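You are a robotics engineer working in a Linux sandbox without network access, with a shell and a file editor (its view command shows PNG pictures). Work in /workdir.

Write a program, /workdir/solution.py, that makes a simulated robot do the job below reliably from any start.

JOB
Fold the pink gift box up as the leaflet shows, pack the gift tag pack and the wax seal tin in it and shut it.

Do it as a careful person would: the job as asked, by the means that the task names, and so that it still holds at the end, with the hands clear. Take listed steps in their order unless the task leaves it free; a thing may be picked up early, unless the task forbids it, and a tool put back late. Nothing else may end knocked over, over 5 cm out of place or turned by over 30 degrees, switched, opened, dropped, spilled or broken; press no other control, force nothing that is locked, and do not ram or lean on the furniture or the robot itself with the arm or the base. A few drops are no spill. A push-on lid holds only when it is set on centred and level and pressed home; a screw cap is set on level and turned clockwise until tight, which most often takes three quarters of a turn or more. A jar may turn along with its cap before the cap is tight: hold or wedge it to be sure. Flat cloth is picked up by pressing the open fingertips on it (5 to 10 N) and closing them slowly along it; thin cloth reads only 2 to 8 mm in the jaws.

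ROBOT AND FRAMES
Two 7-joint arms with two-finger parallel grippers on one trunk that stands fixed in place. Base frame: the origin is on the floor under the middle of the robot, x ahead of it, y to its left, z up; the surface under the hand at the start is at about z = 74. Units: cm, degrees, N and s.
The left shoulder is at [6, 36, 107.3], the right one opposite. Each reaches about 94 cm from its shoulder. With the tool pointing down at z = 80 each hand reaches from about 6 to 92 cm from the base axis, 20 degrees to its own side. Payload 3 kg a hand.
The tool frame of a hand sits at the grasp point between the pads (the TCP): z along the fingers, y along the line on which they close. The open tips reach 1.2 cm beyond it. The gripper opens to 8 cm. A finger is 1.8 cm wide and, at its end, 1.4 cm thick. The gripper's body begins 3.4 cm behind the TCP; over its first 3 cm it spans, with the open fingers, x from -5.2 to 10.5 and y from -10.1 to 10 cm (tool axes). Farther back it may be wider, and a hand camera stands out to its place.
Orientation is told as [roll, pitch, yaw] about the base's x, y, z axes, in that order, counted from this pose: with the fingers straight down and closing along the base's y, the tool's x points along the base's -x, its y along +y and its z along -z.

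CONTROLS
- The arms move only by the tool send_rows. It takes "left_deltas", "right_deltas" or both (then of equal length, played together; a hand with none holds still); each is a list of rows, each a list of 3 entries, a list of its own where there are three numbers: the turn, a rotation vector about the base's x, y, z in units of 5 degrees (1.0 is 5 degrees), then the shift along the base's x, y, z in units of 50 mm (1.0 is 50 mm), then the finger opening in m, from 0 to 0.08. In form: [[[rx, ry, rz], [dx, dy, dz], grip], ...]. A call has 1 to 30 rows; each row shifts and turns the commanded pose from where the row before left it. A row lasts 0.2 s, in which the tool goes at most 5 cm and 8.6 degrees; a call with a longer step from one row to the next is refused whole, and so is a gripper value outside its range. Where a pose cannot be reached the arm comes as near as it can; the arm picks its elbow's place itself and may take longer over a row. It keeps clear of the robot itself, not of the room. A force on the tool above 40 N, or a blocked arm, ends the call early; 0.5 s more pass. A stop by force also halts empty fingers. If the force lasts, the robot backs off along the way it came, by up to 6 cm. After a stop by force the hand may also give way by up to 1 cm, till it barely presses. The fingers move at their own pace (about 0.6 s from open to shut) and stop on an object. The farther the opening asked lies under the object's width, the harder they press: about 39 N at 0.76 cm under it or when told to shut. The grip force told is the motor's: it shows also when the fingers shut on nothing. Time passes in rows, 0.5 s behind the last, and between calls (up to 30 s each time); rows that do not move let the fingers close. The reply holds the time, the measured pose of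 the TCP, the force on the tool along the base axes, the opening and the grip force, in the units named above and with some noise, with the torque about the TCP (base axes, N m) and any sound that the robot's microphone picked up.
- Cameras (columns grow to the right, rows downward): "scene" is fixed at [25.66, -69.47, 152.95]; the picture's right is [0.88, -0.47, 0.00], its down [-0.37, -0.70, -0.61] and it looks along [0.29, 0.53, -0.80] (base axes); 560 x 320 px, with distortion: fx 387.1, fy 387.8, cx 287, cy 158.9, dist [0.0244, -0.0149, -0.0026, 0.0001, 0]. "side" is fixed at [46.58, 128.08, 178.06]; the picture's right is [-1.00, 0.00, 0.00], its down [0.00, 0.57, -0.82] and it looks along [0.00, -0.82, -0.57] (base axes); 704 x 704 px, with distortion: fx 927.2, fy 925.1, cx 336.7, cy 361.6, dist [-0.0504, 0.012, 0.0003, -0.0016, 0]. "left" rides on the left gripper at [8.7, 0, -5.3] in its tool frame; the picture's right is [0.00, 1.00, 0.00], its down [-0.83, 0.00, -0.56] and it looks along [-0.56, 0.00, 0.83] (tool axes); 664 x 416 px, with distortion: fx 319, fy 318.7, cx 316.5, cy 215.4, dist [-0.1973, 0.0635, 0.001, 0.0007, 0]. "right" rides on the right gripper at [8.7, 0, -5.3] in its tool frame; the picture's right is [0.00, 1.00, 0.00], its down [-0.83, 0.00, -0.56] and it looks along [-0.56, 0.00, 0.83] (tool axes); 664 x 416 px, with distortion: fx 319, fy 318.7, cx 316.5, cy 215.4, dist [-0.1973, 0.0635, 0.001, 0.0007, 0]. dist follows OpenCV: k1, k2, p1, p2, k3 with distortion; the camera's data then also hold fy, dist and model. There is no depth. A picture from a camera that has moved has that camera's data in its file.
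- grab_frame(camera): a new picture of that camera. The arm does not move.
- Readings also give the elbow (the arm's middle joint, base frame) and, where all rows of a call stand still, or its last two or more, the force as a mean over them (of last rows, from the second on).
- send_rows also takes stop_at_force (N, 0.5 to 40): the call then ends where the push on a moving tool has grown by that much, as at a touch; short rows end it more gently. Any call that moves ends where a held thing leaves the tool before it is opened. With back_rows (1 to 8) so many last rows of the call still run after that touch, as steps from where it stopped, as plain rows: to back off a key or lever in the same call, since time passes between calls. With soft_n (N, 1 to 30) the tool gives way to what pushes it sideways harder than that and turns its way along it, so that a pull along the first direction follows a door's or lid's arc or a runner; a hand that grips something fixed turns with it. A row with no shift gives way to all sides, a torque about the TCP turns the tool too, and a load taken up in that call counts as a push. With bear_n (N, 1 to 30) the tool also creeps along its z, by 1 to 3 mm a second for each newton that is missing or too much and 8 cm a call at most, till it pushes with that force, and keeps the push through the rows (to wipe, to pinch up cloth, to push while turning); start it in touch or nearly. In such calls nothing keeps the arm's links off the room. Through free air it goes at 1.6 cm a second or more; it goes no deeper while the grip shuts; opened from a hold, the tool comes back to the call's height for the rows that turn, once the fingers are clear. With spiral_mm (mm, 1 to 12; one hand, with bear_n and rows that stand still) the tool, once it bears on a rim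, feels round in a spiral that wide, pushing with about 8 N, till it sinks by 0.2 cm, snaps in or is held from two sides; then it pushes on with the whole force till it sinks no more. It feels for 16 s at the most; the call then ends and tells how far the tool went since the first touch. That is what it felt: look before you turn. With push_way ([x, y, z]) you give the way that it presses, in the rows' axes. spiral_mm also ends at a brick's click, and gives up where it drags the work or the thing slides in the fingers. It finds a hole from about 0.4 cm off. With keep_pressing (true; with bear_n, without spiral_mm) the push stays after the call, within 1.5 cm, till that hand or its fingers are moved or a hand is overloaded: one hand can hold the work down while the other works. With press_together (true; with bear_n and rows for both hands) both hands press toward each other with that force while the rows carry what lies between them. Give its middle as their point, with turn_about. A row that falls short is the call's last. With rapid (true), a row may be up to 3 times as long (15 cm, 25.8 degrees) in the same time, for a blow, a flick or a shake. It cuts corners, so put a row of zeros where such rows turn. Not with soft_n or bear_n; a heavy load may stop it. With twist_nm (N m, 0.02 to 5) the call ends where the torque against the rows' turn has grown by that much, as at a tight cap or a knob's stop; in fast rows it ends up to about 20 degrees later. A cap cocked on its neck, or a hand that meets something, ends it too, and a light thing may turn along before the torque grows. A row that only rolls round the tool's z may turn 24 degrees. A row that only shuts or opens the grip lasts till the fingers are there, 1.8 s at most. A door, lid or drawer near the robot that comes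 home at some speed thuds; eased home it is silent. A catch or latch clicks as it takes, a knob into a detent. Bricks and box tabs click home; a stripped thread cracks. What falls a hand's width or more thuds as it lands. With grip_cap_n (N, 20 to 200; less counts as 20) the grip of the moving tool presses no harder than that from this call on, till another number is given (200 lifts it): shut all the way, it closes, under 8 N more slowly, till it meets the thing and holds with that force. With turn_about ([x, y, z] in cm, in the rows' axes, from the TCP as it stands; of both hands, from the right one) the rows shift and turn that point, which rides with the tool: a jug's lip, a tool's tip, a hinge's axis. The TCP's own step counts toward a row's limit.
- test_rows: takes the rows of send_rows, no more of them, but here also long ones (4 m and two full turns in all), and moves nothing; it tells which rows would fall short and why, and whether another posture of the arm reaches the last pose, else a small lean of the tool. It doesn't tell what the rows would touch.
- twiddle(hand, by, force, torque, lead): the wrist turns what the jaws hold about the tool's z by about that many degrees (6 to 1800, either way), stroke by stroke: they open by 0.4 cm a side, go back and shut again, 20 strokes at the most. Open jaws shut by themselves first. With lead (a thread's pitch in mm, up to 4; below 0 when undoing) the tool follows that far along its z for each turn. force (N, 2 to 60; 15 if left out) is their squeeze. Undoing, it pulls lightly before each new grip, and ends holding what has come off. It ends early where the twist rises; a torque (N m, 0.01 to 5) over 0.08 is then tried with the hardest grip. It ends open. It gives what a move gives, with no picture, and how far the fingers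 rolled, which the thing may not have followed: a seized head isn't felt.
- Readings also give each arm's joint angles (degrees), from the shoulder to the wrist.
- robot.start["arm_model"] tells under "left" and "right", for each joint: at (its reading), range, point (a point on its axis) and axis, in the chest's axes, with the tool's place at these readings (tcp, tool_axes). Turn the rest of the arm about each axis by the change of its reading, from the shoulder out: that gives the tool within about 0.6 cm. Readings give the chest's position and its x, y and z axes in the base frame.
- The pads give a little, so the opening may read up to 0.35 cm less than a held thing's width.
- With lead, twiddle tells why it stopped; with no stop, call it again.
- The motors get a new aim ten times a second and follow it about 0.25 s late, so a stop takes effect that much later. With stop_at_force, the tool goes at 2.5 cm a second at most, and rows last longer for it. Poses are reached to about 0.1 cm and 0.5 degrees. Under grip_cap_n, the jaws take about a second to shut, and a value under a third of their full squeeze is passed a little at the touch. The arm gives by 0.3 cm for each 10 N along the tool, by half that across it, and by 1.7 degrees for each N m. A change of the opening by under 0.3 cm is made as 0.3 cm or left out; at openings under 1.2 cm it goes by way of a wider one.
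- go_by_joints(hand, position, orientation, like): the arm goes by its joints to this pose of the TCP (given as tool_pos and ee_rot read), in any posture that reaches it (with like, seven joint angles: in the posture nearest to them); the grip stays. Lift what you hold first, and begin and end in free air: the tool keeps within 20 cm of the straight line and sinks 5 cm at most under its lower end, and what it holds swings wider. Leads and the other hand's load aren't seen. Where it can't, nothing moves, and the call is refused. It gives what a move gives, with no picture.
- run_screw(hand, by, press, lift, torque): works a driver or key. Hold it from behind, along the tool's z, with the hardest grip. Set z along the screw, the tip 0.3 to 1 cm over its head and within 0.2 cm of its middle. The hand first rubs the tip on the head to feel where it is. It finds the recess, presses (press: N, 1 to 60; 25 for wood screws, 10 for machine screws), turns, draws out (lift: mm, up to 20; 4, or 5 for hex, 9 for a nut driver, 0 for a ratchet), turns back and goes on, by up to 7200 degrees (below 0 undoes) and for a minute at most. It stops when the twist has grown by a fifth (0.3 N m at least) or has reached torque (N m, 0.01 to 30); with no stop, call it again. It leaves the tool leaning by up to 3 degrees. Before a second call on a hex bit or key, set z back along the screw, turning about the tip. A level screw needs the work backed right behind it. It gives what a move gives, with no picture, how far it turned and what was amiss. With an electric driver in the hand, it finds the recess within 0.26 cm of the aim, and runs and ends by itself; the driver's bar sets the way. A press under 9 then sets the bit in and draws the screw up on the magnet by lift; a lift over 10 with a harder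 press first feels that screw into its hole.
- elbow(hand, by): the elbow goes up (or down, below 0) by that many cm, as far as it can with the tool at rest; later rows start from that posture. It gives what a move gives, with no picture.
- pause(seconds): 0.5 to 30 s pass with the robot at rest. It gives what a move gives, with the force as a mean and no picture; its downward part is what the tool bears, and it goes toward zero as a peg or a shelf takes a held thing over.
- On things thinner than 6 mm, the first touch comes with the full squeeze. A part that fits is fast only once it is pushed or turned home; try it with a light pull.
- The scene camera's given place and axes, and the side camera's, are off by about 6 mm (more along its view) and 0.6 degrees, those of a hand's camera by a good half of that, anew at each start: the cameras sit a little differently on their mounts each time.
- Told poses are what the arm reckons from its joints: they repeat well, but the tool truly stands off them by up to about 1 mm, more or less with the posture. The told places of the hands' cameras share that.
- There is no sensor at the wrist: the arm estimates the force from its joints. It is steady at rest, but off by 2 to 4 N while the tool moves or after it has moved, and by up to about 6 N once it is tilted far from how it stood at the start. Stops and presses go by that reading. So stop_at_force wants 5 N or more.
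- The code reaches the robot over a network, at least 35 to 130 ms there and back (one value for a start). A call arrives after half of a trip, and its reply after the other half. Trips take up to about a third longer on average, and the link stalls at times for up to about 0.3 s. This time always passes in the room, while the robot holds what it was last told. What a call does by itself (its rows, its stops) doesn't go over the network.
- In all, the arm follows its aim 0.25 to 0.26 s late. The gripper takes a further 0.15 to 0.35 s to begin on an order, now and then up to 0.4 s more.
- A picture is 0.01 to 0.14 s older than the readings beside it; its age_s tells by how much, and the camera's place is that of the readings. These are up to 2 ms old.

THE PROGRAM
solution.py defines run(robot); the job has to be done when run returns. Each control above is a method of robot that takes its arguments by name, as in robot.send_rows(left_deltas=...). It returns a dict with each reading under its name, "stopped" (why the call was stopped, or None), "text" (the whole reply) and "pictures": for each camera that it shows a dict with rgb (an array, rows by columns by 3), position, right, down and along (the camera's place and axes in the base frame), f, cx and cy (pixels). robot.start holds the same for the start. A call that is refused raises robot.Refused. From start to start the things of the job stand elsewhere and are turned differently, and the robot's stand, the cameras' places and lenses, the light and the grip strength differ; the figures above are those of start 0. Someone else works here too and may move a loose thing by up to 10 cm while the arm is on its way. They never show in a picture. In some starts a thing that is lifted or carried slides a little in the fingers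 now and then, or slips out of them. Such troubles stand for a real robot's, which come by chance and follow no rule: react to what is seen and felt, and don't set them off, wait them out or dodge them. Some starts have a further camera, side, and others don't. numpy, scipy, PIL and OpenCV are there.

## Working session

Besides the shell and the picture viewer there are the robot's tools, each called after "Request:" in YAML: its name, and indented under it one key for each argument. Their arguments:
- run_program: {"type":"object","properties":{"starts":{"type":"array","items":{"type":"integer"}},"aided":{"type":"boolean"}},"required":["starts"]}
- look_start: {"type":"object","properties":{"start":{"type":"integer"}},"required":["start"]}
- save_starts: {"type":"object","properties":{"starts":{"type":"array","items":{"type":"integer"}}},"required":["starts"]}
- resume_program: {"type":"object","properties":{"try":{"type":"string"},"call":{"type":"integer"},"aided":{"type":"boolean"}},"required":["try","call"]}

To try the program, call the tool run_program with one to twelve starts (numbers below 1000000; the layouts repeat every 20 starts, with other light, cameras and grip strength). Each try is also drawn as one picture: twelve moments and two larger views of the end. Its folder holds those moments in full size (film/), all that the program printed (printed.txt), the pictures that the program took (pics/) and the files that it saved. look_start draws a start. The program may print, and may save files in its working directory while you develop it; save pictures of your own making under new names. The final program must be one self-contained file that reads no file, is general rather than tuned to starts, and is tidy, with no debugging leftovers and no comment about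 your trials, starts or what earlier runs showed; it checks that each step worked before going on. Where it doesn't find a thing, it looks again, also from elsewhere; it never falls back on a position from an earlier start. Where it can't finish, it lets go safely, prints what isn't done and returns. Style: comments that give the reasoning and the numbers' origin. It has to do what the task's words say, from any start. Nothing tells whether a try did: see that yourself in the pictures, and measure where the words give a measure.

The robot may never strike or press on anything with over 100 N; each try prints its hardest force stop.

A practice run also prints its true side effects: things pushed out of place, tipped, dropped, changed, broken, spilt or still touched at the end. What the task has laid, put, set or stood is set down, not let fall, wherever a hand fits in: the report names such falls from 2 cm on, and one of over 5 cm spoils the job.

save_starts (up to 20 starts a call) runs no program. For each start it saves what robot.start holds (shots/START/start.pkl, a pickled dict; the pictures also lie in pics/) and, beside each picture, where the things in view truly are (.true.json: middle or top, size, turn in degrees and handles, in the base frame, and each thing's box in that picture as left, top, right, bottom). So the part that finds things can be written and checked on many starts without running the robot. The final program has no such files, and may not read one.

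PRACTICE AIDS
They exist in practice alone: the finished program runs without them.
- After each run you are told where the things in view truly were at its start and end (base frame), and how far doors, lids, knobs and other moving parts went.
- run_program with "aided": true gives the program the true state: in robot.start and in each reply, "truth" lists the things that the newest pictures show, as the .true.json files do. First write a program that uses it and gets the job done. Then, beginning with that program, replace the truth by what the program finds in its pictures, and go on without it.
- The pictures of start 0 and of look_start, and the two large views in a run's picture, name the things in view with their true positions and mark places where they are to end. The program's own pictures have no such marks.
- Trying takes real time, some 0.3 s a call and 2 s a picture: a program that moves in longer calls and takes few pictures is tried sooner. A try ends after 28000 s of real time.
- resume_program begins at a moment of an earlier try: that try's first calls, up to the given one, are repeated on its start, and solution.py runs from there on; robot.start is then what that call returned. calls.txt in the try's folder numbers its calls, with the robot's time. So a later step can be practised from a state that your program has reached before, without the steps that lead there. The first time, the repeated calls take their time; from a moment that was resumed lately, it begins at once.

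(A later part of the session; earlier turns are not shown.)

```bash
cd /workdir && cat src/f_main.py; cat fin.py; cat tight.py
```

```text
# ------------------------------------------------------------------------------------------------------- the job

Item = namedtuple("Item", "name width length parking place yaw")
ITEM_HEIGHT, OVER_RIM = 1.7, RIM + 0.5
# In the box the pack lies across at the back and the tin before it, 1 cm clear of each other and of the flap's way.
ITEMS = (Item("gift tag pack", 5.2, 9.0, (42, 41), (0, -3.1), 0),
         Item("wax seal tin", 4.8, 4.8, (54, 39), (0, 2.9), -90))
SIDES = (1, -1)
# Joint angles for the two looking poses with the elbow swung out by about 40 degrees (worked out from the arm model).
SURVEY_POSTURE, LOOK_POSTURE = [-60, 31, 88, 105, -18, 95, 35], [-82, 43, 101, 151, -54, 54, -30]
LOOKOUTS = (53.5, 47, 60)    # how far ahead the hands stand for a view from high up: first choice, then the others
STRIP, BACK_STRIP = ("front wall", "wall top", "inner wall"), ("back wall", "lid", "flap")
AGREES = 0.8    # a true fit has nine tenths of its outline on the card's, a false one at most three quarters


def both(name, angle):
    return {(name, s): angle for s in SIDES}


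def side_up(s):
    """Folding a side over presses its ears on the flat panels, which bends them back a little."""
    return {("side", s): SIDE_REST, ("front ear", s): -24, ("back ear", s): -24}


class Job:
    def __init__(self, robot):
        self.rig = Rig(robot)
        self.box, self.angles = None, dict.fromkeys(PANELS, 0.0)
        self.items, self.room, self.bench = {}, None, None
        self.mounts = {hand: np.zeros(6) for hand in HANDS}

    # Looking

    def view(self, hand):
        return View(self.rig.picture(hand), self.rig.measured(hand), self.mounts[hand])

    def overview(self, x=LOOKOUTS[0]):
        """Both cameras look down from 42 cm, and between them see all of the table that the work needs."""
        rig = self.rig
        rig.rise(dict.fromkeys(HANDS, 12))
        rig.travel({hand: [Pose(vec(x, y, 110), turn("y", 24) @ DOWN, 8)] for hand, y in zip(HANDS, (20, -24))})
        rig.elbows_out(HANDS, SURVEY_POSTURE)
        return [self.view(hand) for hand in HANDS]

    def close_view(self):
        """From over the box's front, with the back hand out of sight behind the lid."""
        rig, box = self.rig, self.box
        poses = {FRONT: box.pose((0, 9, 18), TO_FRONT, 8), BACK: box.pose((0, -35, 16), TO_BACK)}
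        rig.travel({hand: [Pose(vec(*rig.told[hand].pos[:2], max(rig.told[hand].pos[2], TABLE + 12))), pose]
                    for hand, pose in poses.items()})
        rig.elbows_out(HANDS, LOOK_POSTURE)
        return [self.view(FRONT)]

    def fit(self, views, expected):
        """Fits the box near its last place or, failing that, wherever it is."""
        fit = fit_box(views, self.box, self.angles, expected)
        elsewhere = seek_box(views, fit.angles) if fit.agreement < AGREES else None
        if elsewhere:
            fit = max(fit, fit_box(views, elsewhere, self.angles, expected), key=lambda fit: fit.agreement)
        return fit

    def survey(self, expected=None):
        """Finds the box and the free room from high up."""
        for x, enough in zip(LOOKOUTS, (AGREES, 0.7, 0.5)):
            views = self.overview(x)
            fit = self.fit(views, expected or {})
            if fit.agreement > enough:
                self.box, self.angles = fit.box, fit.angles
                self.room = Room(views, self.box, self.angles)
                return views
        raise GiveUp("finding the box")

    def look(self, expected=None):
        """Finds the box and its angles from close by. If it is not where it was, it is sought and looked at anew."""
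        for enough in AGREES, AGREES, 0.7, 0.6:
            views = self.close_view()
            fit = fit_box(views, self.box, self.angles, expected or {})
            moved = np.linalg.norm(fit.box.origin - self.box.origin) > 4 or abs(wrap(fit.box.yaw - self.box.yaw)) > 15
            if fit.agreement < enough:
                self.box = self.fit(self.overview(), expected or {}).box
                continue
            self.box = fit.box
            if not moved:
                self.angles = fit.angles
                return views
        raise GiveUp("finding the box")

    def look_from_side(self, views, hand, v, height, unsure):
        """Adds a view across the box to those from its front, where the lid's and the flap's angles hardly show."""
        self.rig.travel({hand: [self.box.pose((-6, v, height), DOWN, 8)]})
        self.box, self.angles, _ = fit_box([*views, self.view(hand)], self.box, self.angles, unsure)

    def calibrate(self):
        """The cameras sit some millimetres off their told places. Views of the flat blank from three sides show by
        how much, since that error turns with the hand and the blank does not."""
        rig, mounts = self.rig, list(self.mounts.values())
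        for enough in 0.9, 0.8, 0.7:
            for mount in mounts:
                mount[:] = 0
            for x in LOOKOUTS:
                views = self.overview(x)
                self.box = seek_box(views, self.angles)
                if self.box:
                    break
            else:
                break
            over = vec(min(self.box.x, 50), max(self.box.y + 4, -10), TABLE + 21)    # within the left arm's reach
            rig.travel({BACK: [Pose(vec(48, -50, 108), DOWN)]})
            for yaw, aside in (0, (-5, 0, 0)), (-90, (0, 8, 0)), (-165, (4, 2, 0)):
                rig.travel({FRONT: [Pose(over + aside, turn("z", yaw) @ DOWN)]})
                views.append(self.view(FRONT))
            rig.travel({FRONT: [Pose(vec(48, 20, 100), TO_FRONT)]})
            fit = fine_fit(views, self.box, self.angles, mounts=mounts)
            if fit.agreement > enough:
                self.box, self.room = fit.box, Room(views[:2], fit.box, self.angles)
                return views[:2]
        raise GiveUp("finding the flat blank")

    # Trying

    def back_off(self):
        """Lets go of the card, if a hand has it, and takes both hands up."""
        rig = self.rig
        for hand in HANDS:
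            for _ in range(3):
                try:
                    rig.resync(hand)
                    if rig.told[hand].grip < 3 and rig.measured(hand).grip > 0.1:
                        rig.grip(hand, min(8, rig.measured(hand).grip + 2.5))
                    rig.rise({hand: 12})
                    break
                except Hitch:
                    continue

    def attempt(self, what, action):
        try:
            action()
            return True
        except Hitch as hitch:
            print(f"{what}: {hitch}")
            self.back_off()
            return False

    def insist(self, what, action):
        if not any(self.attempt(what, action) for _ in range(3)):
            raise GiveUp(what)

    def step(self, what, act, look, done, tries=4):
        """Does a step and looks at the result, until it is seen to be done."""
        for _ in range(tries):
            self.attempt(what, act)
            self.insist(what, look)
            if done():
                return
        raise GiveUp(what)

    def standing(self, *names, least):
        return all(self.angles[name] >= least for name in names)

    def near(self, goal):
        return np.linalg.norm(self.box.origin - goal.origin) < 2.5 and abs(wrap(self.box.yaw - goal.yaw)) < 6

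    # The loose things

    def spot(self, item, views):
        """Finds an item in these views, else from 35 cm over where it was last seen, else from high up."""
        def looks():
            yield views
            if item in self.items:
                self.rig.rise({FRONT: 24})
                self.rig.travel({FRONT: [Pose(self.items[item].world((0, 0, 28)) + (0, 6, 0), TO_FRONT, 8)]})
                yield [self.view(FRONT)]
            yield from map(self.overview, LOOKOUTS)

        best = Match(None, 0.0)
        for pictures in looks():
            best = max(best, find_item(item, pictures), key=lambda match: match.score)
            if best.score > 0.7:
                break
        if best.score < 0.5:
            raise GiveUp(f"finding the {item.name}")
        self.items[item] = best.place

    def hover_over(self, item):
        """Looks at an item from just over it, last thing before the grasp, since it may have been moved."""
        rig = self.rig
        for _ in range(5):
            above = self.items[item].world((0, 0, 11))
            rig.rise({FRONT: 9})
            rig.travel({FRONT: [Pose(above, self.grasp_turn(item), 8)]})
            self.spot(item, [self.view(FRONT)])
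            if np.linalg.norm(self.items[item].world((0, 0, 11)) - rig.told[FRONT].pos) < 2.5:
                return self.items[item]
        raise Hitch(f"the {item.name} is not where it can be seen from close by")

    def grasp_turn(self, item):
        spot = self.items[item]
        if item.length > item.width:
            return turn("z", wrap(spot.yaw + 45, 180) - 45) @ DOWN
        return turn("z", -90 if self.in_box(spot, 2) else -45) @ DOWN

    def in_box(self, spot, margin=0.0):
        u, v, _ = self.box.local(spot.origin)
        return abs(u) < HALF_U + margin and abs(v) < HALF_V + margin

    def carry(self, item, route, floor):
        """Picks an item up and takes it along `route` (x, y, the height of its underside, the hand's yaw) to set it
        down on a surface `floor` over the table. It is kept low, so that it falls little if it slips."""
        rig = self.rig
        spot = self.hover_over(item)
        base = CARD if self.in_box(spot) else 0
        grasp = TIP + 0.25                       # the fingertips 2.5 mm over what the item lies on
        rig.move(FRONT, Pose(spot.world((0, 0, base + 8)), self.grasp_turn(item), item.width + (1.2 if base else 2.6)),
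                 Pose(spot.world((0, 0, base + grasp + 2.2))))
        if not rig.move(FRONT, Pose(spot.world((0, 0, base + grasp))), stop_at_force=12):
            raise Hitch(f"a finger met something on its way down to the {item.name}")
        rig.grip(FRONT, 0, grip_cap_n=25)
        try:
            if abs(rig.measured(FRONT).grip - item.width + 0.1) > 0.6:
                raise Hitch(f"the jaws do not hold the {item.name} across")
            path = [Pose(vec(x, y, TABLE + height + grasp), turn("z", yaw) @ DOWN) for x, y, height, yaw in route]
            lift = max(route[0][2], OVER_RIM if base else 0)
            rig.move(FRONT, Pose(spot.world((0, 0, lift + grasp))), *path,
                     Pose(vec(*route[-1][:2], TABLE + floor + grasp + 2)), step=3, carrying=True)
        finally:
            if rig.measured(FRONT).grip > 2:
                with suppress(Hitch):
                    rig.move(FRONT, Pose(vec(*rig.told[FRONT].pos[:2], TABLE + floor + grasp)), stop_at_force=9)
                rig.grip(FRONT, min(8, rig.measured(FRONT).grip + 0.9))
            self.items[item] = Frame(*rig.told[FRONT].pos[:2])
            rig.rise({FRONT: 9})

    def park(self, item):
        """The items lie where the blank has to go, so they wait at the far left."""
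        def look():
            self.rig.grip(FRONT, 8)
            self.spot(item, [self.view(FRONT)])

        parking = self.room.free_spot(vec(*item.parking), item.length / 2 + 2)
        self.step(f"setting the {item.name} aside", lambda: self.carry(item, [(*parking, 2.4, item.yaw / 2)], 0), look,
                  lambda: self.items[item].y > parking[1] - 4, tries=5)

    def pack(self, item):
        def act():
            box = self.box
            route = [(0, 15, 2.4), (0, 14, OVER_RIM), (*item.place, OVER_RIM)]
            if self.in_box(self.items[item], 3):
                route = route[-1:]
            self.carry(item, [(*box.world((u, v, 0))[:2], height, box.yaw + item.yaw) for u, v, height in route], CARD)

        def done():
            return np.abs(self.box.local(self.items[item].origin)[:2] - item.place).max() < 1.2

        self.step(f"packing the {item.name}", act, lambda: self.spot(item, self.look()), done, tries=5)

    # The steps, in the leaflet's order

    def clear_table(self):
        def find_all():
            views = self.calibrate()
            for item in ITEMS:
                self.spot(item, views)

        self.insist("finding the things", find_all)
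        for item in ITEMS:
            self.park(item)
        self.insist("finding the blank", self.survey)

    def fold_first_side(self):
        """One side is folded where the blank lies, and is then the handle to move it by. Side and hand are the first
        for which the finger has room: from other things, from the robot's body, and from both ends of its reach.
        Within 36 cm of its shoulder the wrist is almost straight, and the arm follows small moves badly."""
        s = near = -1 if abs(self.box.yaw) < 90 else 1

        def as_worked(side, hand):
            yaw = wrap(self.box.yaw, 180)
            upright = Frame(self.box.x, self.box.y, yaw, mirrored=hand == FRONT)
            return upright, side if abs(wrap(self.box.yaw - yaw)) < 90 else -side

        def room(choice):
            upright, side = as_worked(*choice)
            finger = upright.world([(14.5 * side, -6.2, 0)])[:, :2]
            reach = np.linalg.norm(finger - SHOULDERS[upright.back])
            return min(0, self.room.clearance(finger)[0] - 2, finger[0, 0] - 29, reach - 36, 72 - reach)

        def act():
            nonlocal s
            s, hand = max(((near, FRONT), (near, BACK), (-near, BACK), (-near, FRONT)), key=room)
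            fold_side(self.rig, *as_worked(s, hand), self.angles["side", s])

        self.step("folding the first side up", act, lambda: self.survey(side_up(s)),
                  lambda: self.standing(("side", s), least=68))

    def place_blank(self):
        """The place of work is as far from the robot's body as leaves a hand 5 cm of room beyond the blank."""
        rig, s = self.rig, max(SIDES, key=lambda s: self.angles["side", s])
        beyond = GRID[self.room.taken & (GRID[..., 0] > 50) & (np.abs(GRID[..., 1]) < 30)][:, 0].min(initial=np.inf)
        self.bench = Frame(np.clip(beyond - 17.5, 42, 46), 3)

        def act():
            box = self.box
            hand_yaw, stroke = wrap(box.yaw, 180) + 90, []
            for frame in self.room.slide(box, self.angles, self.bench):
                if stroke and not -5 < hand_yaw + wrap(frame.yaw - box.yaw) < 190:
                    break    # the end of the wrist's range; the rest takes a new grip
                stroke.append(frame)
            # The elbow is at its stop with the hand 31 cm from the shoulder, so a near wall is taken off its middle.
            v = max((0, 2.5, -2.5, 5, -5),
                    key=lambda v: min(34, np.linalg.norm(box.world((s * HALF_U, v, 0))[:2] - SHOULDERS[BACK])))
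            rig.travel({FRONT: [Pose(vec(45, 38, 105), TO_FRONT)], BACK: [Pose(rig.told[BACK].pos, TO_BACK)]})
            on_wall = pinch_side(rig, box, BACK, s, v, turn("z", hand_yaw - box.yaw) @ DOWN)
            rig.move(BACK, *map(on_wall, stroke), step=2)
            release(rig, BACK)
            rig.travel({BACK: [Pose(rig.told[BACK].pos + 8 * UP, TO_BACK)]})
            self.box = stroke[-1]

        self.step("bringing the blank between the hands", act, self.survey, lambda: self.near(self.bench), tries=5)

    def fold_second_side(self):
        """The first side is done over if it leans out, as it may where the blank lay at the end of the arm's reach.
        From about 15 degrees on, that lifts its ear so far into the inner wall's way that the two jam."""
        def fold(s):
            self.step("folding the sides up", lambda: fold_side(self.rig, self.box, s, self.angles["side", s]),
                      lambda: self.look({**both("side", SIDE_REST), **side_up(s)}),
                      lambda: self.standing(("side", s), least=78))

        second, first = sorted(SIDES, key=lambda s: self.angles["side", s])
        fold(second)
        if not self.standing(("side", first), least=81):
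            fold(first)

    def fold_front_ears(self):
        rig, ears = self.rig, both("front ear", 89)

        def act():
            box = self.box
            for s in SIDES:
                if not self.standing(("front ear", s), least=30):
                    rig.travel({FRONT: [box.pose((8 * s, 12, 8), TO_FRONT, 4.5)]})
                    pinch_side(rig, box, BACK, s, -6.5, TO_BACK, 4)
                    fold_ear(rig, box, FRONT, s, 1)
                    release(rig, BACK)

        self.step("folding the front ears in", act, lambda: self.look(ears), lambda: self.standing(*ears, least=30))
        # Inside the outline, an ear's angle no longer shows. The pinch has almost straightened the back ears.
        self.angles.update({**ears, **both("back ear", -12)})

    def fold_front_wall(self):
        def act():
            lift_front(self.rig, self.box, raised=self.angles["front wall"] + self.angles["wall top"] / 2 > 5)

        self.step("folding the front wall up", act, lambda: self.look(dict(zip(STRIP, (47, 9, 8)))),
                  lambda: self.standing("front wall", least=35))

    def fold_inner_wall(self):
        def act():
            crease_inner_wall(self.rig, self.box, [self.angles[name] for name in STRIP])

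        def done():
            return self.angles["front wall"] < 30 and sum(self.angles[name] for name in STRIP) > 60

        self.step("creasing the inner wall", act, lambda: self.look(dict(zip(STRIP, (16, 10, 53)))), done)

    def lock_inner_wall(self):
        """Unless its tabs hold, the front wall springs back to about 50 degrees."""
        def act():
            sprung = self.angles["front wall"] > 35 and sum(self.angles[name] for name in STRIP) > 130
            roll_front(self.rig, self.box, sprung)

        locked = dict(zip(STRIP, (89, 79, 100)))
        self.step("locking the inner wall", act, lambda: self.look(locked),
                  lambda: self.standing("front wall", least=80), tries=6)
        self.angles.update({**locked, **both("side", 89), **both("front ear", 89)})

    def fold_back_ears(self):
        rig, ears = self.rig, both("back ear", 89)

        def act():
            box, rot = self.box, lean(-7, TO_FRONT)
            rig.travel({FRONT: [box.pose((0, 7.35, 8), rot, 0)], BACK: [box.pose((0, -13, 8), TO_BACK, 4.5)]})
            press(rig, box, FRONT, (0, 7.35, RIM), rot, 0, 20)
            for s in SIDES:
                if not self.standing(("back ear", s), least=30):
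                    fold_ear(rig, box, BACK, s, -1)

        self.step("folding the back ears in", act, lambda: self.look(ears), lambda: self.standing(*ears, least=30))
        self.angles.update(ears)

    def move_box_along(self):
        """Brings the lid between the hands."""
        rig, goal = self.rig, Frame(self.bench.x + 1, 19)

        def act():
            on_wall = pinch_side(rig, self.box, FRONT, 1, 3, TO_FRONT)
            rig.move(FRONT, on_wall(goal), step=2)
            release(rig, FRONT)
            self.box = goal

        self.step("moving the box along", act, self.look, lambda: self.near(goal))

    def lid_slope(self):
        return self.angles["back wall"] + self.angles["lid"]

    def look_at_lid(self, *angles):
        return self.look(dict(zip(BACK_STRIP, angles)))

    def fold_back_wall(self):
        rig = self.rig

        def push():
            push_back_up(rig, self.box)
            rig.wait(2.5)
            rig.move(BACK, behind_lid(self.box, 60, 12, 9.5), self.box.pose((0, -28, 9), lean(38, TO_BACK)))

        self.step("lifting the lid off the table", lambda: lift_back(rig, self.box, *map(self.angles.get, BACK_STRIP)),
                  lambda: self.look_at_lid(16, 18, FLAP_LIFTED), lambda: self.lid_slope() > 22)
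        self.step("folding the back wall up", push, lambda: self.look_at_lid(38, 19, FLAP_LIFTED),
                  lambda: self.lid_slope() > 44)

    def fold_wings_and_flap(self):
        """These creases need the table behind them, so the lid is laid back for them and then stood up again."""
        rig, wings = self.rig, both("wing", 93)

        def act():
            box = self.box
            rig.travel({BACK: [box.pose((9, -33, 8), TO_BACK, 0)]})
            hold_lid(rig, box, self.angles["back wall"], self.angles["lid"])
            for s in SIDES:
                if not self.standing(("wing", s), least=80):
                    wing, beside = Flap(box, (WING_U * s, -24.2), (s, 0), WING, TO_BACK), (9.5 * s, -27, 6.5)
                    rig.travel({BACK: [box.pose(beside, TO_BACK)]})
                    fold_over(rig, BACK, wing, self.angles["wing", s], 170)
                    rig.travel({BACK: [box.pose(beside, TO_BACK)]})
            # The flap is bent less, so that it springs against the front wall from inside and holds the lid.
            if not self.standing("flap", least=48):
                fold_over(rig, BACK, lid_flap(rig, box), self.angles["flap"], 125, 15)
            rig.travel({BACK: [box.pose((4.7, -35, 8), DOWN)]})

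        def look():
            strip = dict(zip(BACK_STRIP, (12, 12, FLAP_REST)))
            self.look_from_side(self.look({**wings, **strip}), BACK, -24, 22, strip)

        def swing(what, far, rest, done):
            self.step(what, lambda: swing_lid(rig, self.box, [self.angles[name] for name in BACK_STRIP], far, rest),
                      lambda: self.look_at_lid(*rest), done)

        swing("laying the lid back", (0, 24, 24), (10, 19, FLAP_LIFTED), lambda: self.lid_slope() < 42)
        self.angles["flap"] = FLAP_LIFTED    # as the hands have left it, whatever the view from the front made of it
        self.step("folding the lid's wings and flap in", act, look,
                  lambda: self.standing(*wings, least=80) and self.standing("flap", least=48))
        swing("standing the lid up again", (78, 22, 42), (26, 16, FLAP_REST), lambda: self.lid_slope() > 30)

    def pack_items(self):
        for item in ITEMS:
            self.pack(item)

    def shut_box(self):
        rig, level = self.rig, {"back wall": 87, "lid": 93}

        def act():
            box = self.box
            if self.lid_slope() < 168:
                shut_lid(rig, box)
            else:
                rig.travel({FRONT: [box.pose((0, 16, 12), TO_FRONT)]})
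                rig.travel({BACK: [behind_lid(box, 90, 60, 10.7, 10)]})
            press_lid(rig, box)

        def look():
            views = self.look(level)
            if self.lid_slope() > 160:
                self.look_from_side(views, FRONT, 0, 13, {"lid": level["lid"]})

        self.step("shutting the lid", act, look, lambda: self.lid_slope() > 178)

    STEPS = (clear_table, fold_first_side, place_blank, fold_second_side, fold_front_ears, fold_front_wall,
             fold_inner_wall, lock_inner_wall, fold_back_ears, move_box_along, fold_back_wall, fold_wings_and_flap,
             pack_items, shut_box)


def run(robot):
    job, to_do = Job(robot), list(Job.STEPS)
    try:
        while to_do:
            to_do[0](job)
            del to_do[0]
        print("The box is folded, packed and shut.")
    except (GiveUp, robot.Refused) as trouble:
        print(f"Stopped at: {trouble}. Not done:", ", ".join(step.__name__.replace("_", " ") for step in to_do))
    job.back_off()
import glob
s='\n\n\n'.join(open(f).read().strip() for f in sorted(glob.glob('/workdir/src/[a-f]_*.py')))+'\n'
open('/workdir/solution.py','w').write(s); compile(s,'s','exec')
print(len(s.split('\n')),'lines; long:',[i+1 for i,l in enumerate(s.split('\n')) if len(l)>120])
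import sys,glob,re
for run in sorted(glob.glob(f'/workdir/runs/{sys.argv[1]}*')):
    st=[(int(l.split()[1]),int(l.split()[0])) for l in open(run+'/states.txt')]
    G={};E={}
    for l in open(run+'/joints.txt'):
        n=int(l.split()[0]); L=[eval(x) for x in re.findall(r'\[[^\]]*\]',l)[:6]]; g=float(re.search(r'\((-?[\d.]+), \(',l).group(1))
        k=max([k for m,k in st if m<n],default=0)
        G[k]=min(G.get(k,(99,0)),(g,n)); E[k]=max(E.get(k,(0,)),(round(L[0][3]),'L',n),(round(L[1][3]),'R',n))
    print(run.split('/')[-1],'gap',{k:g for k,g in G.items() if g[0]<1.2},'elbow',{k:e for k,e in E.items() if e[0]>163})
```

```bash
cd /workdir && python fin.py && cp solution.py old/final_v3.py && grep -n "dbg\|DEBUG\|LAST" solution.py
```

```text
1395 lines; long: []
```

Request:
run_program:
  starts: [240,241,242,243,244,245,246,247,248,249]

```text
start 240: the program ran to its end; ended at 645 s after 356 calls; force stops 0; side effects: none; picture: runs/115_start240/film.png
truly, at the start (base frame, cm): pink gift box middle [47.1, -14.0, 74.1], turned 153.0 degrees; gift tag pack middle [41.9, 14.2, 74.8], turned -21.0 degrees; pink gift box inside top [47.0, -14.2, 74.3], turned 153.0 degrees; wax seal tin middle [53.1, 13.1, 74.8], turned -76.0 degrees; pink gift box left back ear middle [51.9, -27.4, 74.1], turned to 0.0 degrees (shut 90.0, open 0.0); pink gift box left side middle [56.3, -18.7, 74.1], turned to 0.0 degrees (shut 90.0, open 0.0); pink gift box back wall middle [42.7, -22.8, 74.1], turned to -0.0 degrees (shut 90.0, open 0.0); pink gift box left lid wing middle [46.7, -35.5, 74.1], turned to 0.0 degrees (shut 90.0, open 0.0); pink gift box left front ear middle [60.8, -9.7, 74.1], turned to -0.0 degrees (shut 90.0, open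 0.0); pink gift box lid middle [38.5, -31.1, 74.1], turned to 0.0 degrees (shut 90.0, open 0.0); iron type holder middle [69.0, 4.0, 75.0], turned -90.0 degrees; pink gift box front wall middle [51.6, -5.2, 74.1], turned to -0.0 degrees (shut 90.0, open 0.0); pink gift box right back ear middle [33.5, -18.1, 74.1], turned to 0.0 degrees (shut 90.0, open 0.0); pink gift box wall top middle [52.7, -3.0, 74.1], turned to -0.0 degrees (shut 90.0, open 0.0); pink gift box right side middle [37.9, -9.4, 74.1], turned to 0.0 degrees (shut 90.0, open 0.0); pink gift box inner wall middle [53.8, -0.8, 74.1], turned to 0.0 degrees (shut 90.0, open 0.0)
truly, at the end (base frame, cm): pink gift box middle [47.2, 18.4, 74.1], turned -179.0 degrees; gift tag pack middle [47.2, 15.2, 75.1], turned 90.0 degrees; pink gift box inside top [47.2, 18.2, 74.3], turned -179.0 degrees; wax seal tin middle [47.1, 21.4, 75.1], turned -120.0 degrees; pink gift box lid middle [47.2, 17.7, 78.5], turned to 92.4 degrees (shut 90.0, open 0.0); pink gift box right lid wing middle [39.6, 17.9, 76.9], turned to 91.8 degrees (shut 90.0, open 0.0); pink gift box right side middle [39.0, 18.3, 76.3], turned to 89.0 degrees (shut 90.0, open 0.0); pink gift box wall top middle [47.1, 25.7, 78.5], turned to 78.0 degrees (shut 90.0, open 0.0); pink gift box right back ear middle [41.6, 11.0, 76.3], turned to 89.3 degrees (shut 90.0, open 0.0); pink gift box right front ear middle [41.7, 25.7, 76.3], turned to 89.5 degrees (shut 90.0, open 0.0); pink gift box lid flap middle [47.1, 24.9, 76.9], turned to 86.9 degrees (shut 90.0, open 0.0); pink gift box inner wall middle [47.1, 25.3, 76.5], turned to 100.8 degrees (shut 90.0, open 0.0); pink gift box back wall middle [47.3, 10.6, 76.3], turned to 87.0 degrees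 (shut 90.0, open 0.0); pink gift box front wall middle [47.1, 26.1, 76.3], turned to 89.5 degrees (shut 90.0, open 0.0); pink gift box left lid wing middle [54.8, 18.0, 76.9], turned to 92.7 degrees (shut 90.0, open 0.0); pink gift box left front ear middle [52.6, 25.8, 76.3], turned to 89.6 degrees (shut 90.0, open 0.0)
truly, parts that move: pink gift box left back ear turns from 90 (shut) to 0 (open) degrees: 0 at the start, -45.4 to 157.5 on the way, 89.4 at the end; pink gift box left side turns from 90 (shut) to 0 (open) degrees: 0 at the start, 0 to 150.9 on the way, 89.6 at the end; pink gift box back wall turns from 90 (shut) to 0 (open) degrees: -0 at the start, -0.7 to 90.6 on the way, 87 at the end; pink gift box left lid wing turns from 90 (shut) to 0 (open) degrees: 0 at the start, 0 to 163 on the way, 92.7 at the end; pink gift box left front ear turns from 90 (shut) to 0 (open) degrees: -0 at the start, -45.4 to 155.1 on the way, 89.6 at the end; pink gift box lid turns from 90 (shut) to 0 (open) degrees: 0 at the start, -0.4 to 92.5 on the way, 92.4 at the end; pink gift box front wall turns from 90 (shut) to 0 (open) degrees: -0 at the start, -0 to 90.8 on the way, 89.5 at the end; pink gift box right back ear turns from 90 (shut) to 0 (open) degrees: 0 at the start, -54.9 to 156.6 on the way, 89.3 at the end
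The box is folded, packed and shut.

start 241: the program ran to its end; ended at 678 s after 352 calls; force stops 0; side effects: none; picture: runs/115_start241/film.png
truly, at the start (base frame, cm): pink gift box middle [45.2, -22.3, 74.1], turned 146.0 degrees; gift tag pack middle [35.2, 12.3, 74.8], turned 152.0 degrees; pink gift box inside top [45.1, -22.4, 74.3], turned 146.0 degrees; wax seal tin middle [52.4, 8.7, 74.8], turned -114.0 degrees; iron type holder middle [64.0, 4.0, 75.0], turned -90.0 degrees; pink gift box left back ear middle [48.3, -36.1, 74.1], turned to 0.0 degrees (shut 90.0, open 0.0); pink gift box left side middle [53.8, -28.0, 74.1], turned to 0.0 degrees (shut 90.0, open 0.0); roller handle middle [64.0, -46.1, 76.5], turned -90.0 degrees; pink gift box left lid wing middle [42.1, -43.6, 74.1], turned to 0.0 degrees (shut 90.0, open 0.0); pink gift box back wall middle [39.7, -30.4, 74.1], turned to -0.0 degrees (shut 90.0, open 0.0); pink gift box left front ear middle [59.4, -19.7, 74.1], turned to -0.0 degrees (shut 90.0, open 0.0); pink gift box lid middle [34.5, -38.1, 74.1], turned to 0.0 degrees (shut 90.0, open 0.0); pink gift box inner wall middle [53.5, -10.0, 74.1], turned to 0.0 degrees (shut 90.0, open 0.0); pink gift box right front ear middle [42.3, -8.2, 74.1], turned to -0.0 degrees (shut 90.0, open 0.0); pink gift box wall top middle [52.1, -12.1, 74.1], turned to -0.0 degrees (shut 90.0, open 0.0); pink gift box front wall middle [50.7, -14.1, 74.1], turned to -0.0 degrees (shut 90.0, open 0.0)
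truly, at the end (base frame, cm): pink gift box middle [43.5, 18.0, 74.1], turned -179.0 degrees; gift tag pack middle [43.6, 15.0, 75.1], turned -88.0 degrees; pink gift box inside top [43.5, 17.9, 74.3], turned -179.0 degrees; wax seal tin middle [43.4, 21.1, 75.1], turned -158.0 degrees; pink gift box lid middle [43.5, 17.3, 78.4], turned to 93.5 degrees (shut 90.0, open 0.0); pink gift box right lid wing middle [35.8, 17.5, 76.7], turned to 92.2 degrees (shut 90.0, open 0.0); pink gift box right side middle [35.3, 17.9, 76.3], turned to 89.2 degrees (shut 90.0, open 0.0); pink gift box wall top middle [43.4, 25.4, 78.5], turned to 78.4 degrees (shut 90.0, open 0.0); pink gift box right front ear middle [37.9, 25.3, 76.3], turned to 89.5 degrees (shut 90.0, open 0.0); pink gift box right back ear middle [37.8, 10.6, 76.3], turned to 89.6 degrees (shut 90.0, open 0.0); pink gift box lid flap middle [43.4, 24.5, 76.6], turned to 86.0 degrees (shut 90.0, open 0.0); pink gift box inner wall middle [43.4, 25.0, 76.5], turned to 100.4 degrees (shut 90.0, open 0.0); pink gift box front wall middle [43.4, 25.7, 76.3], turned to 89.4 degrees (shut 90.0, open 0.0); pink gift box back wall middle [43.6, 10.3, 76.3], turned to 87.1 degrees (shut 90.0, open 0.0); pink gift box left lid wing middle [51.1, 17.7, 76.7], turned to 92.1 degrees (shut 90.0, open 0.0); pink gift box left front ear middle [48.8, 25.4, 76.3], turned to 89.5 degrees (shut 90.0, open 0.0)
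truly, parts that move: pink gift box left back ear turns from 90 (shut) to 0 (open) degrees: 0 at the start, -35.1 to 157.5 on the way, 88.8 at the end; pink gift box left side turns from 90 (shut) to 0 (open) degrees: 0 at the start, 0 to 148.3 on the way, 89.3 at the end; pink gift box left lid wing turns from 90 (shut) to 0 (open) degrees: 0 at the start, 0 to 161.9 on the way, 92.1 at the end; pink gift box back wall turns from 90 (shut) to 0 (open) degrees: -0 at the start, -0.7 to 90.6 on the way, 87.1 at the end; pink gift box left front ear turns from 90 (shut) to 0 (open) degrees: -0 at the start, -35.1 to 159.9 on the way, 89.5 at the end; pink gift box lid turns from 90 (shut) to 0 (open) degrees: 0 at the start, -0.3 to 93.5 on the way, 93.5 at the end; pink gift box inner wall turns from 90 (shut) to 0 (open) degrees: 0 at the start, 0 to 129.4 on the way, 100.4 at the end; pink gift box right front ear turns from 90 (shut) to 0 (open) degrees: -0 at the start, -53.6 to 156 on the way, 89.5 at the end
The box is folded, packed and shut.

start 242: the program ran to its end; ended at 667 s after 365 calls; force stops 1, the hardest at 40 N; side effects: none; picture: runs/115_start242/film.png
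truly, at the start (base frame, cm): pink gift box middle [43.5, -8.1, 74.1], turned 158.0 degrees; gift tag pack middle [35.5, 17.5, 74.8], turned -108.0 degrees; pink gift box inside top [43.4, -8.3, 74.3], turned 158.0 degrees; wax seal tin middle [49.1, 16.9, 74.8], turned -91.0 degrees; roller handle middle [64.0, -41.1, 76.5], turned -90.0 degrees; pink gift box left back ear middle [49.3, -21.0, 74.1], turned to 0.0 degrees (shut 90.0, open 0.0); pink gift box left lid wing middle [44.7, -29.6, 74.1], turned to 0.0 degrees (shut 90.0, open 0.0); gift box leaflet middle [87.7, -15.3, 87.3], turned -100.0 degrees; pink gift box left side middle [53.0, -12.0, 74.1], turned to 0.0 degrees (shut 90.0, open 0.0); iron type holder middle [64.0, 9.0, 75.0], turned -90.0 degrees; pink gift box back wall middle [39.7, -17.2, 74.1], turned to -0.0 degrees (shut 90.0, open 0.0); pink gift box left front ear middle [56.8, -2.7, 74.1], turned to -0.0 degrees (shut 90.0, open 0.0); pink gift box lid middle [36.2, -25.8, 74.1], turned to 0.0 degrees (shut 90.0, open 0.0); pink gift box inner wall middle [49.1, 5.6, 74.1], turned to 0.0 degrees (shut 90.0, open 0.0); pink gift box wall top middle [48.1, 3.3, 74.1], turned to -0.0 degrees (shut 90.0, open 0.0); pink gift box lid flap middle [32.8, -34.0, 74.1], turned to 0.0 degrees (shut 90.0, open 0.0)
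truly, at the end (base frame, cm): pink gift box middle [43.7, 17.8, 74.1], turned -180.0 degrees; gift tag pack middle [43.8, 14.5, 75.1], turned -90.0 degrees; pink gift box inside top [43.7, 17.6, 74.3], turned -180.0 degrees; wax seal tin middle [43.7, 20.7, 75.1], turned -135.0 degrees; pink gift box lid middle [43.7, 17.1, 78.3], turned to 93.8 degrees (shut 90.0, open 0.0); pink gift box right lid wing middle [36.1, 17.2, 76.7], turned to 90.9 degrees (shut 90.0, open 0.0); pink gift box right side middle [35.6, 17.7, 76.3], turned to 89.3 degrees (shut 90.0, open 0.0); pink gift box wall top middle [43.7, 25.1, 78.5], turned to 78.1 degrees (shut 90.0, open 0.0); pink gift box right back ear middle [38.0, 10.4, 76.3], turned to 89.6 degrees (shut 90.0, open 0.0); pink gift box right front ear middle [38.2, 25.1, 76.3], turned to 89.5 degrees (shut 90.0, open 0.0); pink gift box lid flap middle [43.7, 24.3, 76.5], turned to 85.8 degrees (shut 90.0, open 0.0); pink gift box inner wall middle [43.7, 24.7, 76.5], turned to 100.7 degrees (shut 90.0, open 0.0); pink gift box front wall middle [43.7, 25.4, 76.3], turned to 89.5 degrees (shut 90.0, open 0.0); pink gift box back wall middle [43.8, 10.0, 76.3], turned to 87.2 degrees (shut 90.0, open 0.0); pink gift box left lid wing middle [51.4, 17.4, 76.7], turned to 92.3 degrees (shut 90.0, open 0.0); pink gift box left front ear middle [49.1, 25.1, 76.3], turned to 89.5 degrees (shut 90.0, open 0.0)
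truly, parts that move: pink gift box left back ear turns from 90 (shut) to 0 (open) degrees: 0 at the start, -39.8 to 157.5 on the way, 88.4 at the end; pink gift box left lid wing turns from 90 (shut) to 0 (open) degrees: 0 at the start, 0 to 162.6 on the way, 92.3 at the end; pink gift box left side turns from 90 (shut) to 0 (open) degrees: 0 at the start, 0 to 149.5 on the way, 89.3 at the end; pink gift box back wall turns from 90 (shut) to 0 (open) degrees: -0 at the start, -0.6 to 90.6 on the way, 87.2 at the end; pink gift box left front ear turns from 90 (shut) to 0 (open) degrees: -0 at the start, -39.9 to 156.1 on the way, 89.5 at the end; pink gift box lid turns from 90 (shut) to 0 (open) degrees: 0 at the start, -0.3 to 93.8 on the way, 93.8 at the end; pink gift box inner wall turns from 90 (shut) to 0 (open) degrees: 0 at the start, 0 to 128.8 on the way, 100.7 at the end; pink gift box wall top turns from 90 (shut) to 0 (open) degrees: -0 at the start, -0 to 80.8 on the way, 78.1 at the end
setting the gift tag pack aside: stopped in row 1 (left hand): the force on the tool passed its limit at 40 N (the readings are from after the stop)
The box is folded, packed and shut.

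start 243: the program ran to its end; ended at 672 s after 361 calls; force stops 0; side effects: none; picture: runs/115_start243/film.png
truly, at the start (base frame, cm): pink gift box middle [45.1, -11.9, 74.1], turned 178.0 degrees; gift tag pack middle [39.4, 16.8, 74.8], turned 87.0 degrees; pink gift box inside top [45.1, -12.0, 74.3], turned 178.0 degrees; wax seal tin middle [49.1, 17.7, 74.8], turned -77.0 degrees; pink gift box left back ear middle [55.1, -21.9, 74.1], turned to 0.0 degrees (shut 90.0, open 0.0); pink gift box left lid wing middle [53.8, -31.5, 74.1], turned to 0.0 degrees (shut 90.0, open 0.0); roller handle middle [64.0, -41.1, 76.5], turned -90.0 degrees; iron type holder middle [64.0, 9.0, 75.0], turned -90.0 degrees; pink gift box left side middle [55.4, -12.2, 74.1], turned to 0.0 degrees (shut 90.0, open 0.0); pink gift box lid middle [44.5, -31.0, 74.1], turned to 0.0 degrees (shut 90.0, open 0.0); pink gift box back wall middle [44.8, -21.7, 74.1], turned to -0.0 degrees (shut 90.0, open 0.0); gift box leaflet middle [88.3, -13.3, 87.3], turned -92.0 degrees; pink gift box lid flap middle [44.2, -39.8, 74.1], turned to 0.0 degrees (shut 90.0, open 0.0); pink gift box inner wall middle [45.6, 2.9, 74.1], turned to 0.0 degrees (shut 90.0, open 0.0); pink gift box left front ear middle [55.7, -2.2, 74.1], turned to -0.0 degrees (shut 90.0, open 0.0); pink gift box right lid wing middle [35.1, -31.0, 74.1], turned to 0.0 degrees (shut 90.0, open 0.0)
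truly, at the end (base frame, cm): pink gift box middle [43.5, 18.2, 74.1], turned -179.0 degrees; gift tag pack middle [43.4, 15.0, 75.1], turned 91.0 degrees; pink gift box inside top [43.5, 18.0, 74.3], turned -179.0 degrees; wax seal tin middle [43.6, 21.2, 75.1], turned -122.0 degrees; pink gift box lid middle [43.5, 17.5, 78.3], turned to 93.9 degrees (shut 90.0, open 0.0); pink gift box right lid wing middle [35.9, 17.7, 76.7], turned to 91.7 degrees (shut 90.0, open 0.0); pink gift box right side middle [35.3, 18.1, 76.3], turned to 89.3 degrees (shut 90.0, open 0.0); pink gift box wall top middle [43.5, 25.6, 78.5], turned to 78.9 degrees (shut 90.0, open 0.0); pink gift box right back ear middle [37.9, 10.8, 76.3], turned to 89.4 degrees (shut 90.0, open 0.0); pink gift box right front ear middle [38.0, 25.5, 76.3], turned to 89.5 degrees (shut 90.0, open 0.0); pink gift box lid flap middle [43.5, 24.7, 76.5], turned to 85.7 degrees (shut 90.0, open 0.0); pink gift box inner wall middle [43.5, 25.2, 76.5], turned to 100.0 degrees (shut 90.0, open 0.0); pink gift box front wall middle [43.4, 25.9, 76.3], turned to 89.4 degrees (shut 90.0, open 0.0); pink gift box back wall middle [43.6, 10.4, 76.3], turned to 87.1 degrees (shut 90.0, open 0.0); pink gift box left lid wing middle [51.1, 17.8, 76.7], turned to 93.1 degrees (shut 90.0, open 0.0); pink gift box left front ear middle [48.9, 25.6, 76.3], turned to 89.6 degrees (shut 90.0, open 0.0)
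truly, parts that move: pink gift box left back ear turns from 90 (shut) to 0 (open) degrees: 0 at the start, -48.8 to 156.4 on the way, 88.2 at the end; pink gift box left lid wing turns from 90 (shut) to 0 (open) degrees: 0 at the start, 0 to 163.7 on the way, 93.1 at the end; pink gift box left side turns from 90 (shut) to 0 (open) degrees: 0 at the start, 0 to 151.9 on the way, 89.7 at the end; pink gift box lid turns from 90 (shut) to 0 (open) degrees: 0 at the start, -0.3 to 93.9 on the way, 93.9 at the end; pink gift box back wall turns from 90 (shut) to 0 (open) degrees: -0 at the start, -0.7 to 90.6 on the way, 87.1 at the end; pink gift box lid flap turns from 90 (shut) to 0 (open) degrees: 0 at the start, 0 to 123.4 on the way, 85.7 at the end; pink gift box inner wall turns from 90 (shut) to 0 (open) degrees: 0 at the start, 0 to 127.7 on the way, 100 at the end; pink gift box left front ear turns from 90 (shut) to 0 (open) degrees: -0 at the start, -48.9 to 156 on the way, 89.6 at the end
The box is folded, packed and shut.

start 244: the program ran to its end; ended at 659 s after 370 calls; force stops 0; side effects: none; picture: runs/115_start244/film.png
truly, at the start (base frame, cm): pink gift box middle [47.8, -7.8, 74.1], turned -180.0 degrees; gift tag pack middle [37.2, 15.1, 74.8], turned -24.0 degrees; pink gift box inside top [47.8, -8.0, 74.3], turned -180.0 degrees; wax seal tin middle [51.5, 15.2, 74.8], turned -75.0 degrees; pink gift box lid middle [47.9, -26.9, 74.1], turned to 0.0 degrees (shut 90.0, open 0.0); pink gift box left lid wing middle [57.2, -27.1, 74.1], turned to 0.0 degrees (shut 90.0, open 0.0); pink gift box back wall middle [47.8, -17.6, 74.1], turned to -0.0 degrees (shut 90.0, open 0.0); pink gift box left back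 ear middle [58.1, -17.5, 74.1], turned to 0.0 degrees (shut 90.0, open 0.0); pink gift box lid flap middle [48.0, -35.8, 74.1], turned to 0.0 degrees (shut 90.0, open 0.0); pink gift box right lid wing middle [38.6, -27.3, 74.1], turned to 0.0 degrees (shut 90.0, open 0.0); pink gift box right back ear middle [37.5, -17.6, 74.1], turned to 0.0 degrees (shut 90.0, open 0.0); pink gift box left side middle [58.1, -7.7, 74.1], turned to 0.0 degrees (shut 90.0, open 0.0); pink gift box right side middle [37.4, -7.9, 74.1], turned to 0.0 degrees (shut 90.0, open 0.0); roller handle middle [69.0, -41.1, 76.5], turned -90.0 degrees; iron type holder middle [69.0, 9.0, 75.0], turned -90.0 degrees; pink gift box front wall middle [47.7, 2.0, 74.1], turned to -0.0 degrees (shut 90.0, open 0.0)
truly, at the end (base frame, cm): pink gift box middle [47.3, 17.9, 74.1], turned -179.0 degrees; gift tag pack middle [47.3, 14.8, 75.1], turned 90.0 degrees; pink gift box inside top [47.3, 17.7, 74.3], turned -179.0 degrees; wax seal tin middle [47.3, 20.9, 75.1], turned -111.0 degrees; pink gift box lid middle [47.3, 17.1, 78.3], turned to 93.8 degrees (shut 90.0, open 0.0); pink gift box right lid wing middle [39.7, 17.3, 76.7], turned to 91.7 degrees (shut 90.0, open 0.0); pink gift box right side middle [39.1, 17.7, 76.3], turned to 89.3 degrees (shut 90.0, open 0.0); pink gift box wall top middle [47.2, 25.2, 78.5], turned to 78.4 degrees (shut 90.0, open 0.0); pink gift box right back ear middle [41.7, 10.4, 76.3], turned to 89.5 degrees (shut 90.0, open 0.0); pink gift box right front ear middle [41.7, 25.1, 76.3], turned to 89.5 degrees (shut 90.0, open 0.0); pink gift box lid flap middle [47.2, 24.4, 76.5], turned to 85.7 degrees (shut 90.0, open 0.0); pink gift box inner wall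 middle [47.2, 24.8, 76.5], turned to 100.4 degrees (shut 90.0, open 0.0); pink gift box front wall middle [47.2, 25.5, 76.3], turned to 89.4 degrees (shut 90.0, open 0.0); pink gift box back wall middle [47.5, 10.1, 76.3], turned to 87.1 degrees (shut 90.0, open 0.0); pink gift box left lid wing middle [55.0, 17.5, 76.7], turned to 91.9 degrees (shut 90.0, open 0.0); pink gift box left front ear middle [52.6, 25.3, 76.3], turned to 89.5 degrees (shut 90.0, open 0.0)
truly, parts that move: pink gift box lid turns from 90 (shut) to 0 (open) degrees: 0 at the start, -0.3 to 93.8 on the way, 93.8 at the end; pink gift box left lid wing turns from 90 (shut) to 0 (open) degrees: 0 at the start, 0 to 162 on the way, 91.9 at the end; pink gift box back wall turns from 90 (shut) to 0 (open) degrees: -0 at the start, -0.7 to 90.6 on the way, 87.1 at the end; pink gift box left back ear turns from 90 (shut) to 0 (open) degrees: 0 at the start, -31.7 to 156.3 on the way, 88.6 at the end; pink gift box lid flap turns from 90 (shut) to 0 (open) degrees: 0 at the start, -0.1 to 128.2 on the way, 85.7 at the end; pink gift box right lid wing turns from 90 (shut) to 0 (open) degrees: 0 at the start, -0.1 to 161.4 on the way, 91.7 at the end; pink gift box right back ear turns from 90 (shut) to 0 (open) degrees: 0 at the start, -53.8 to 159.6 on the way, 89.5 at the end; pink gift box left side turns from 90 (shut) to 0 (open) degrees: 0 at the start, 0 to 147.5 on the way, 89.5 at the end
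setting the wax seal tin aside: the jaws do not hold the wax seal tin across
The box is folded, packed and shut.

start 245: the program ran to its end; ended at 716 s after 375 calls; force stops 0; side effects: none; picture: runs/115_start245/film.png
truly, at the start (base frame, cm): pink gift box middle [42.5, -16.6, 74.1], turned -159.0 degrees; gift tag pack middle [35.5, 13.8, 74.8], turned 104.0 degrees; pink gift box inside top [42.6, -16.8, 74.3], turned -159.0 degrees; wax seal tin middle [50.1, 14.2, 74.8], turned -73.0 degrees; pink gift box left back ear middle [55.6, -22.1, 74.1], turned to 0.0 degrees (shut 90.0, open 0.0); pink gift box left lid wing middle [58.2, -31.4, 74.1], turned to 0.0 degrees (shut 90.0, open 0.0); pink gift box left side middle [52.2, -13.0, 74.1], turned to 0.0 degrees (shut 90.0, open 0.0); roller handle middle [64.0, -41.1, 76.5], turned -90.0 degrees; pink gift box lid middle [49.4, -34.5, 74.1], turned to 0.0 degrees (shut 90.0, open 0.0); pink gift box back wall middle [46.1, -25.8, 74.1], turned to -0.0 degrees (shut 90.0, open 0.0); gift box leaflet middle [87.7, -14.4, 87.3], turned -87.0 degrees; iron type holder middle [64.0, 9.0, 75.0], turned -90.0 degrees; pink gift box lid flap middle [52.5, -42.8, 74.1], turned to 0.0 degrees (shut 90.0, open 0.0); pink gift box left front ear middle [48.6, -3.6, 74.1], turned to -0.0 degrees (shut 90.0, open 0.0); pink gift box right lid wing middle [40.8, -38.1, 74.1], turned to 0.0 degrees (shut 90.0, open 0.0); pink gift box right back ear middle [36.4, -29.4, 74.1], turned to 0.0 degrees (shut 90.0, open 0.0)
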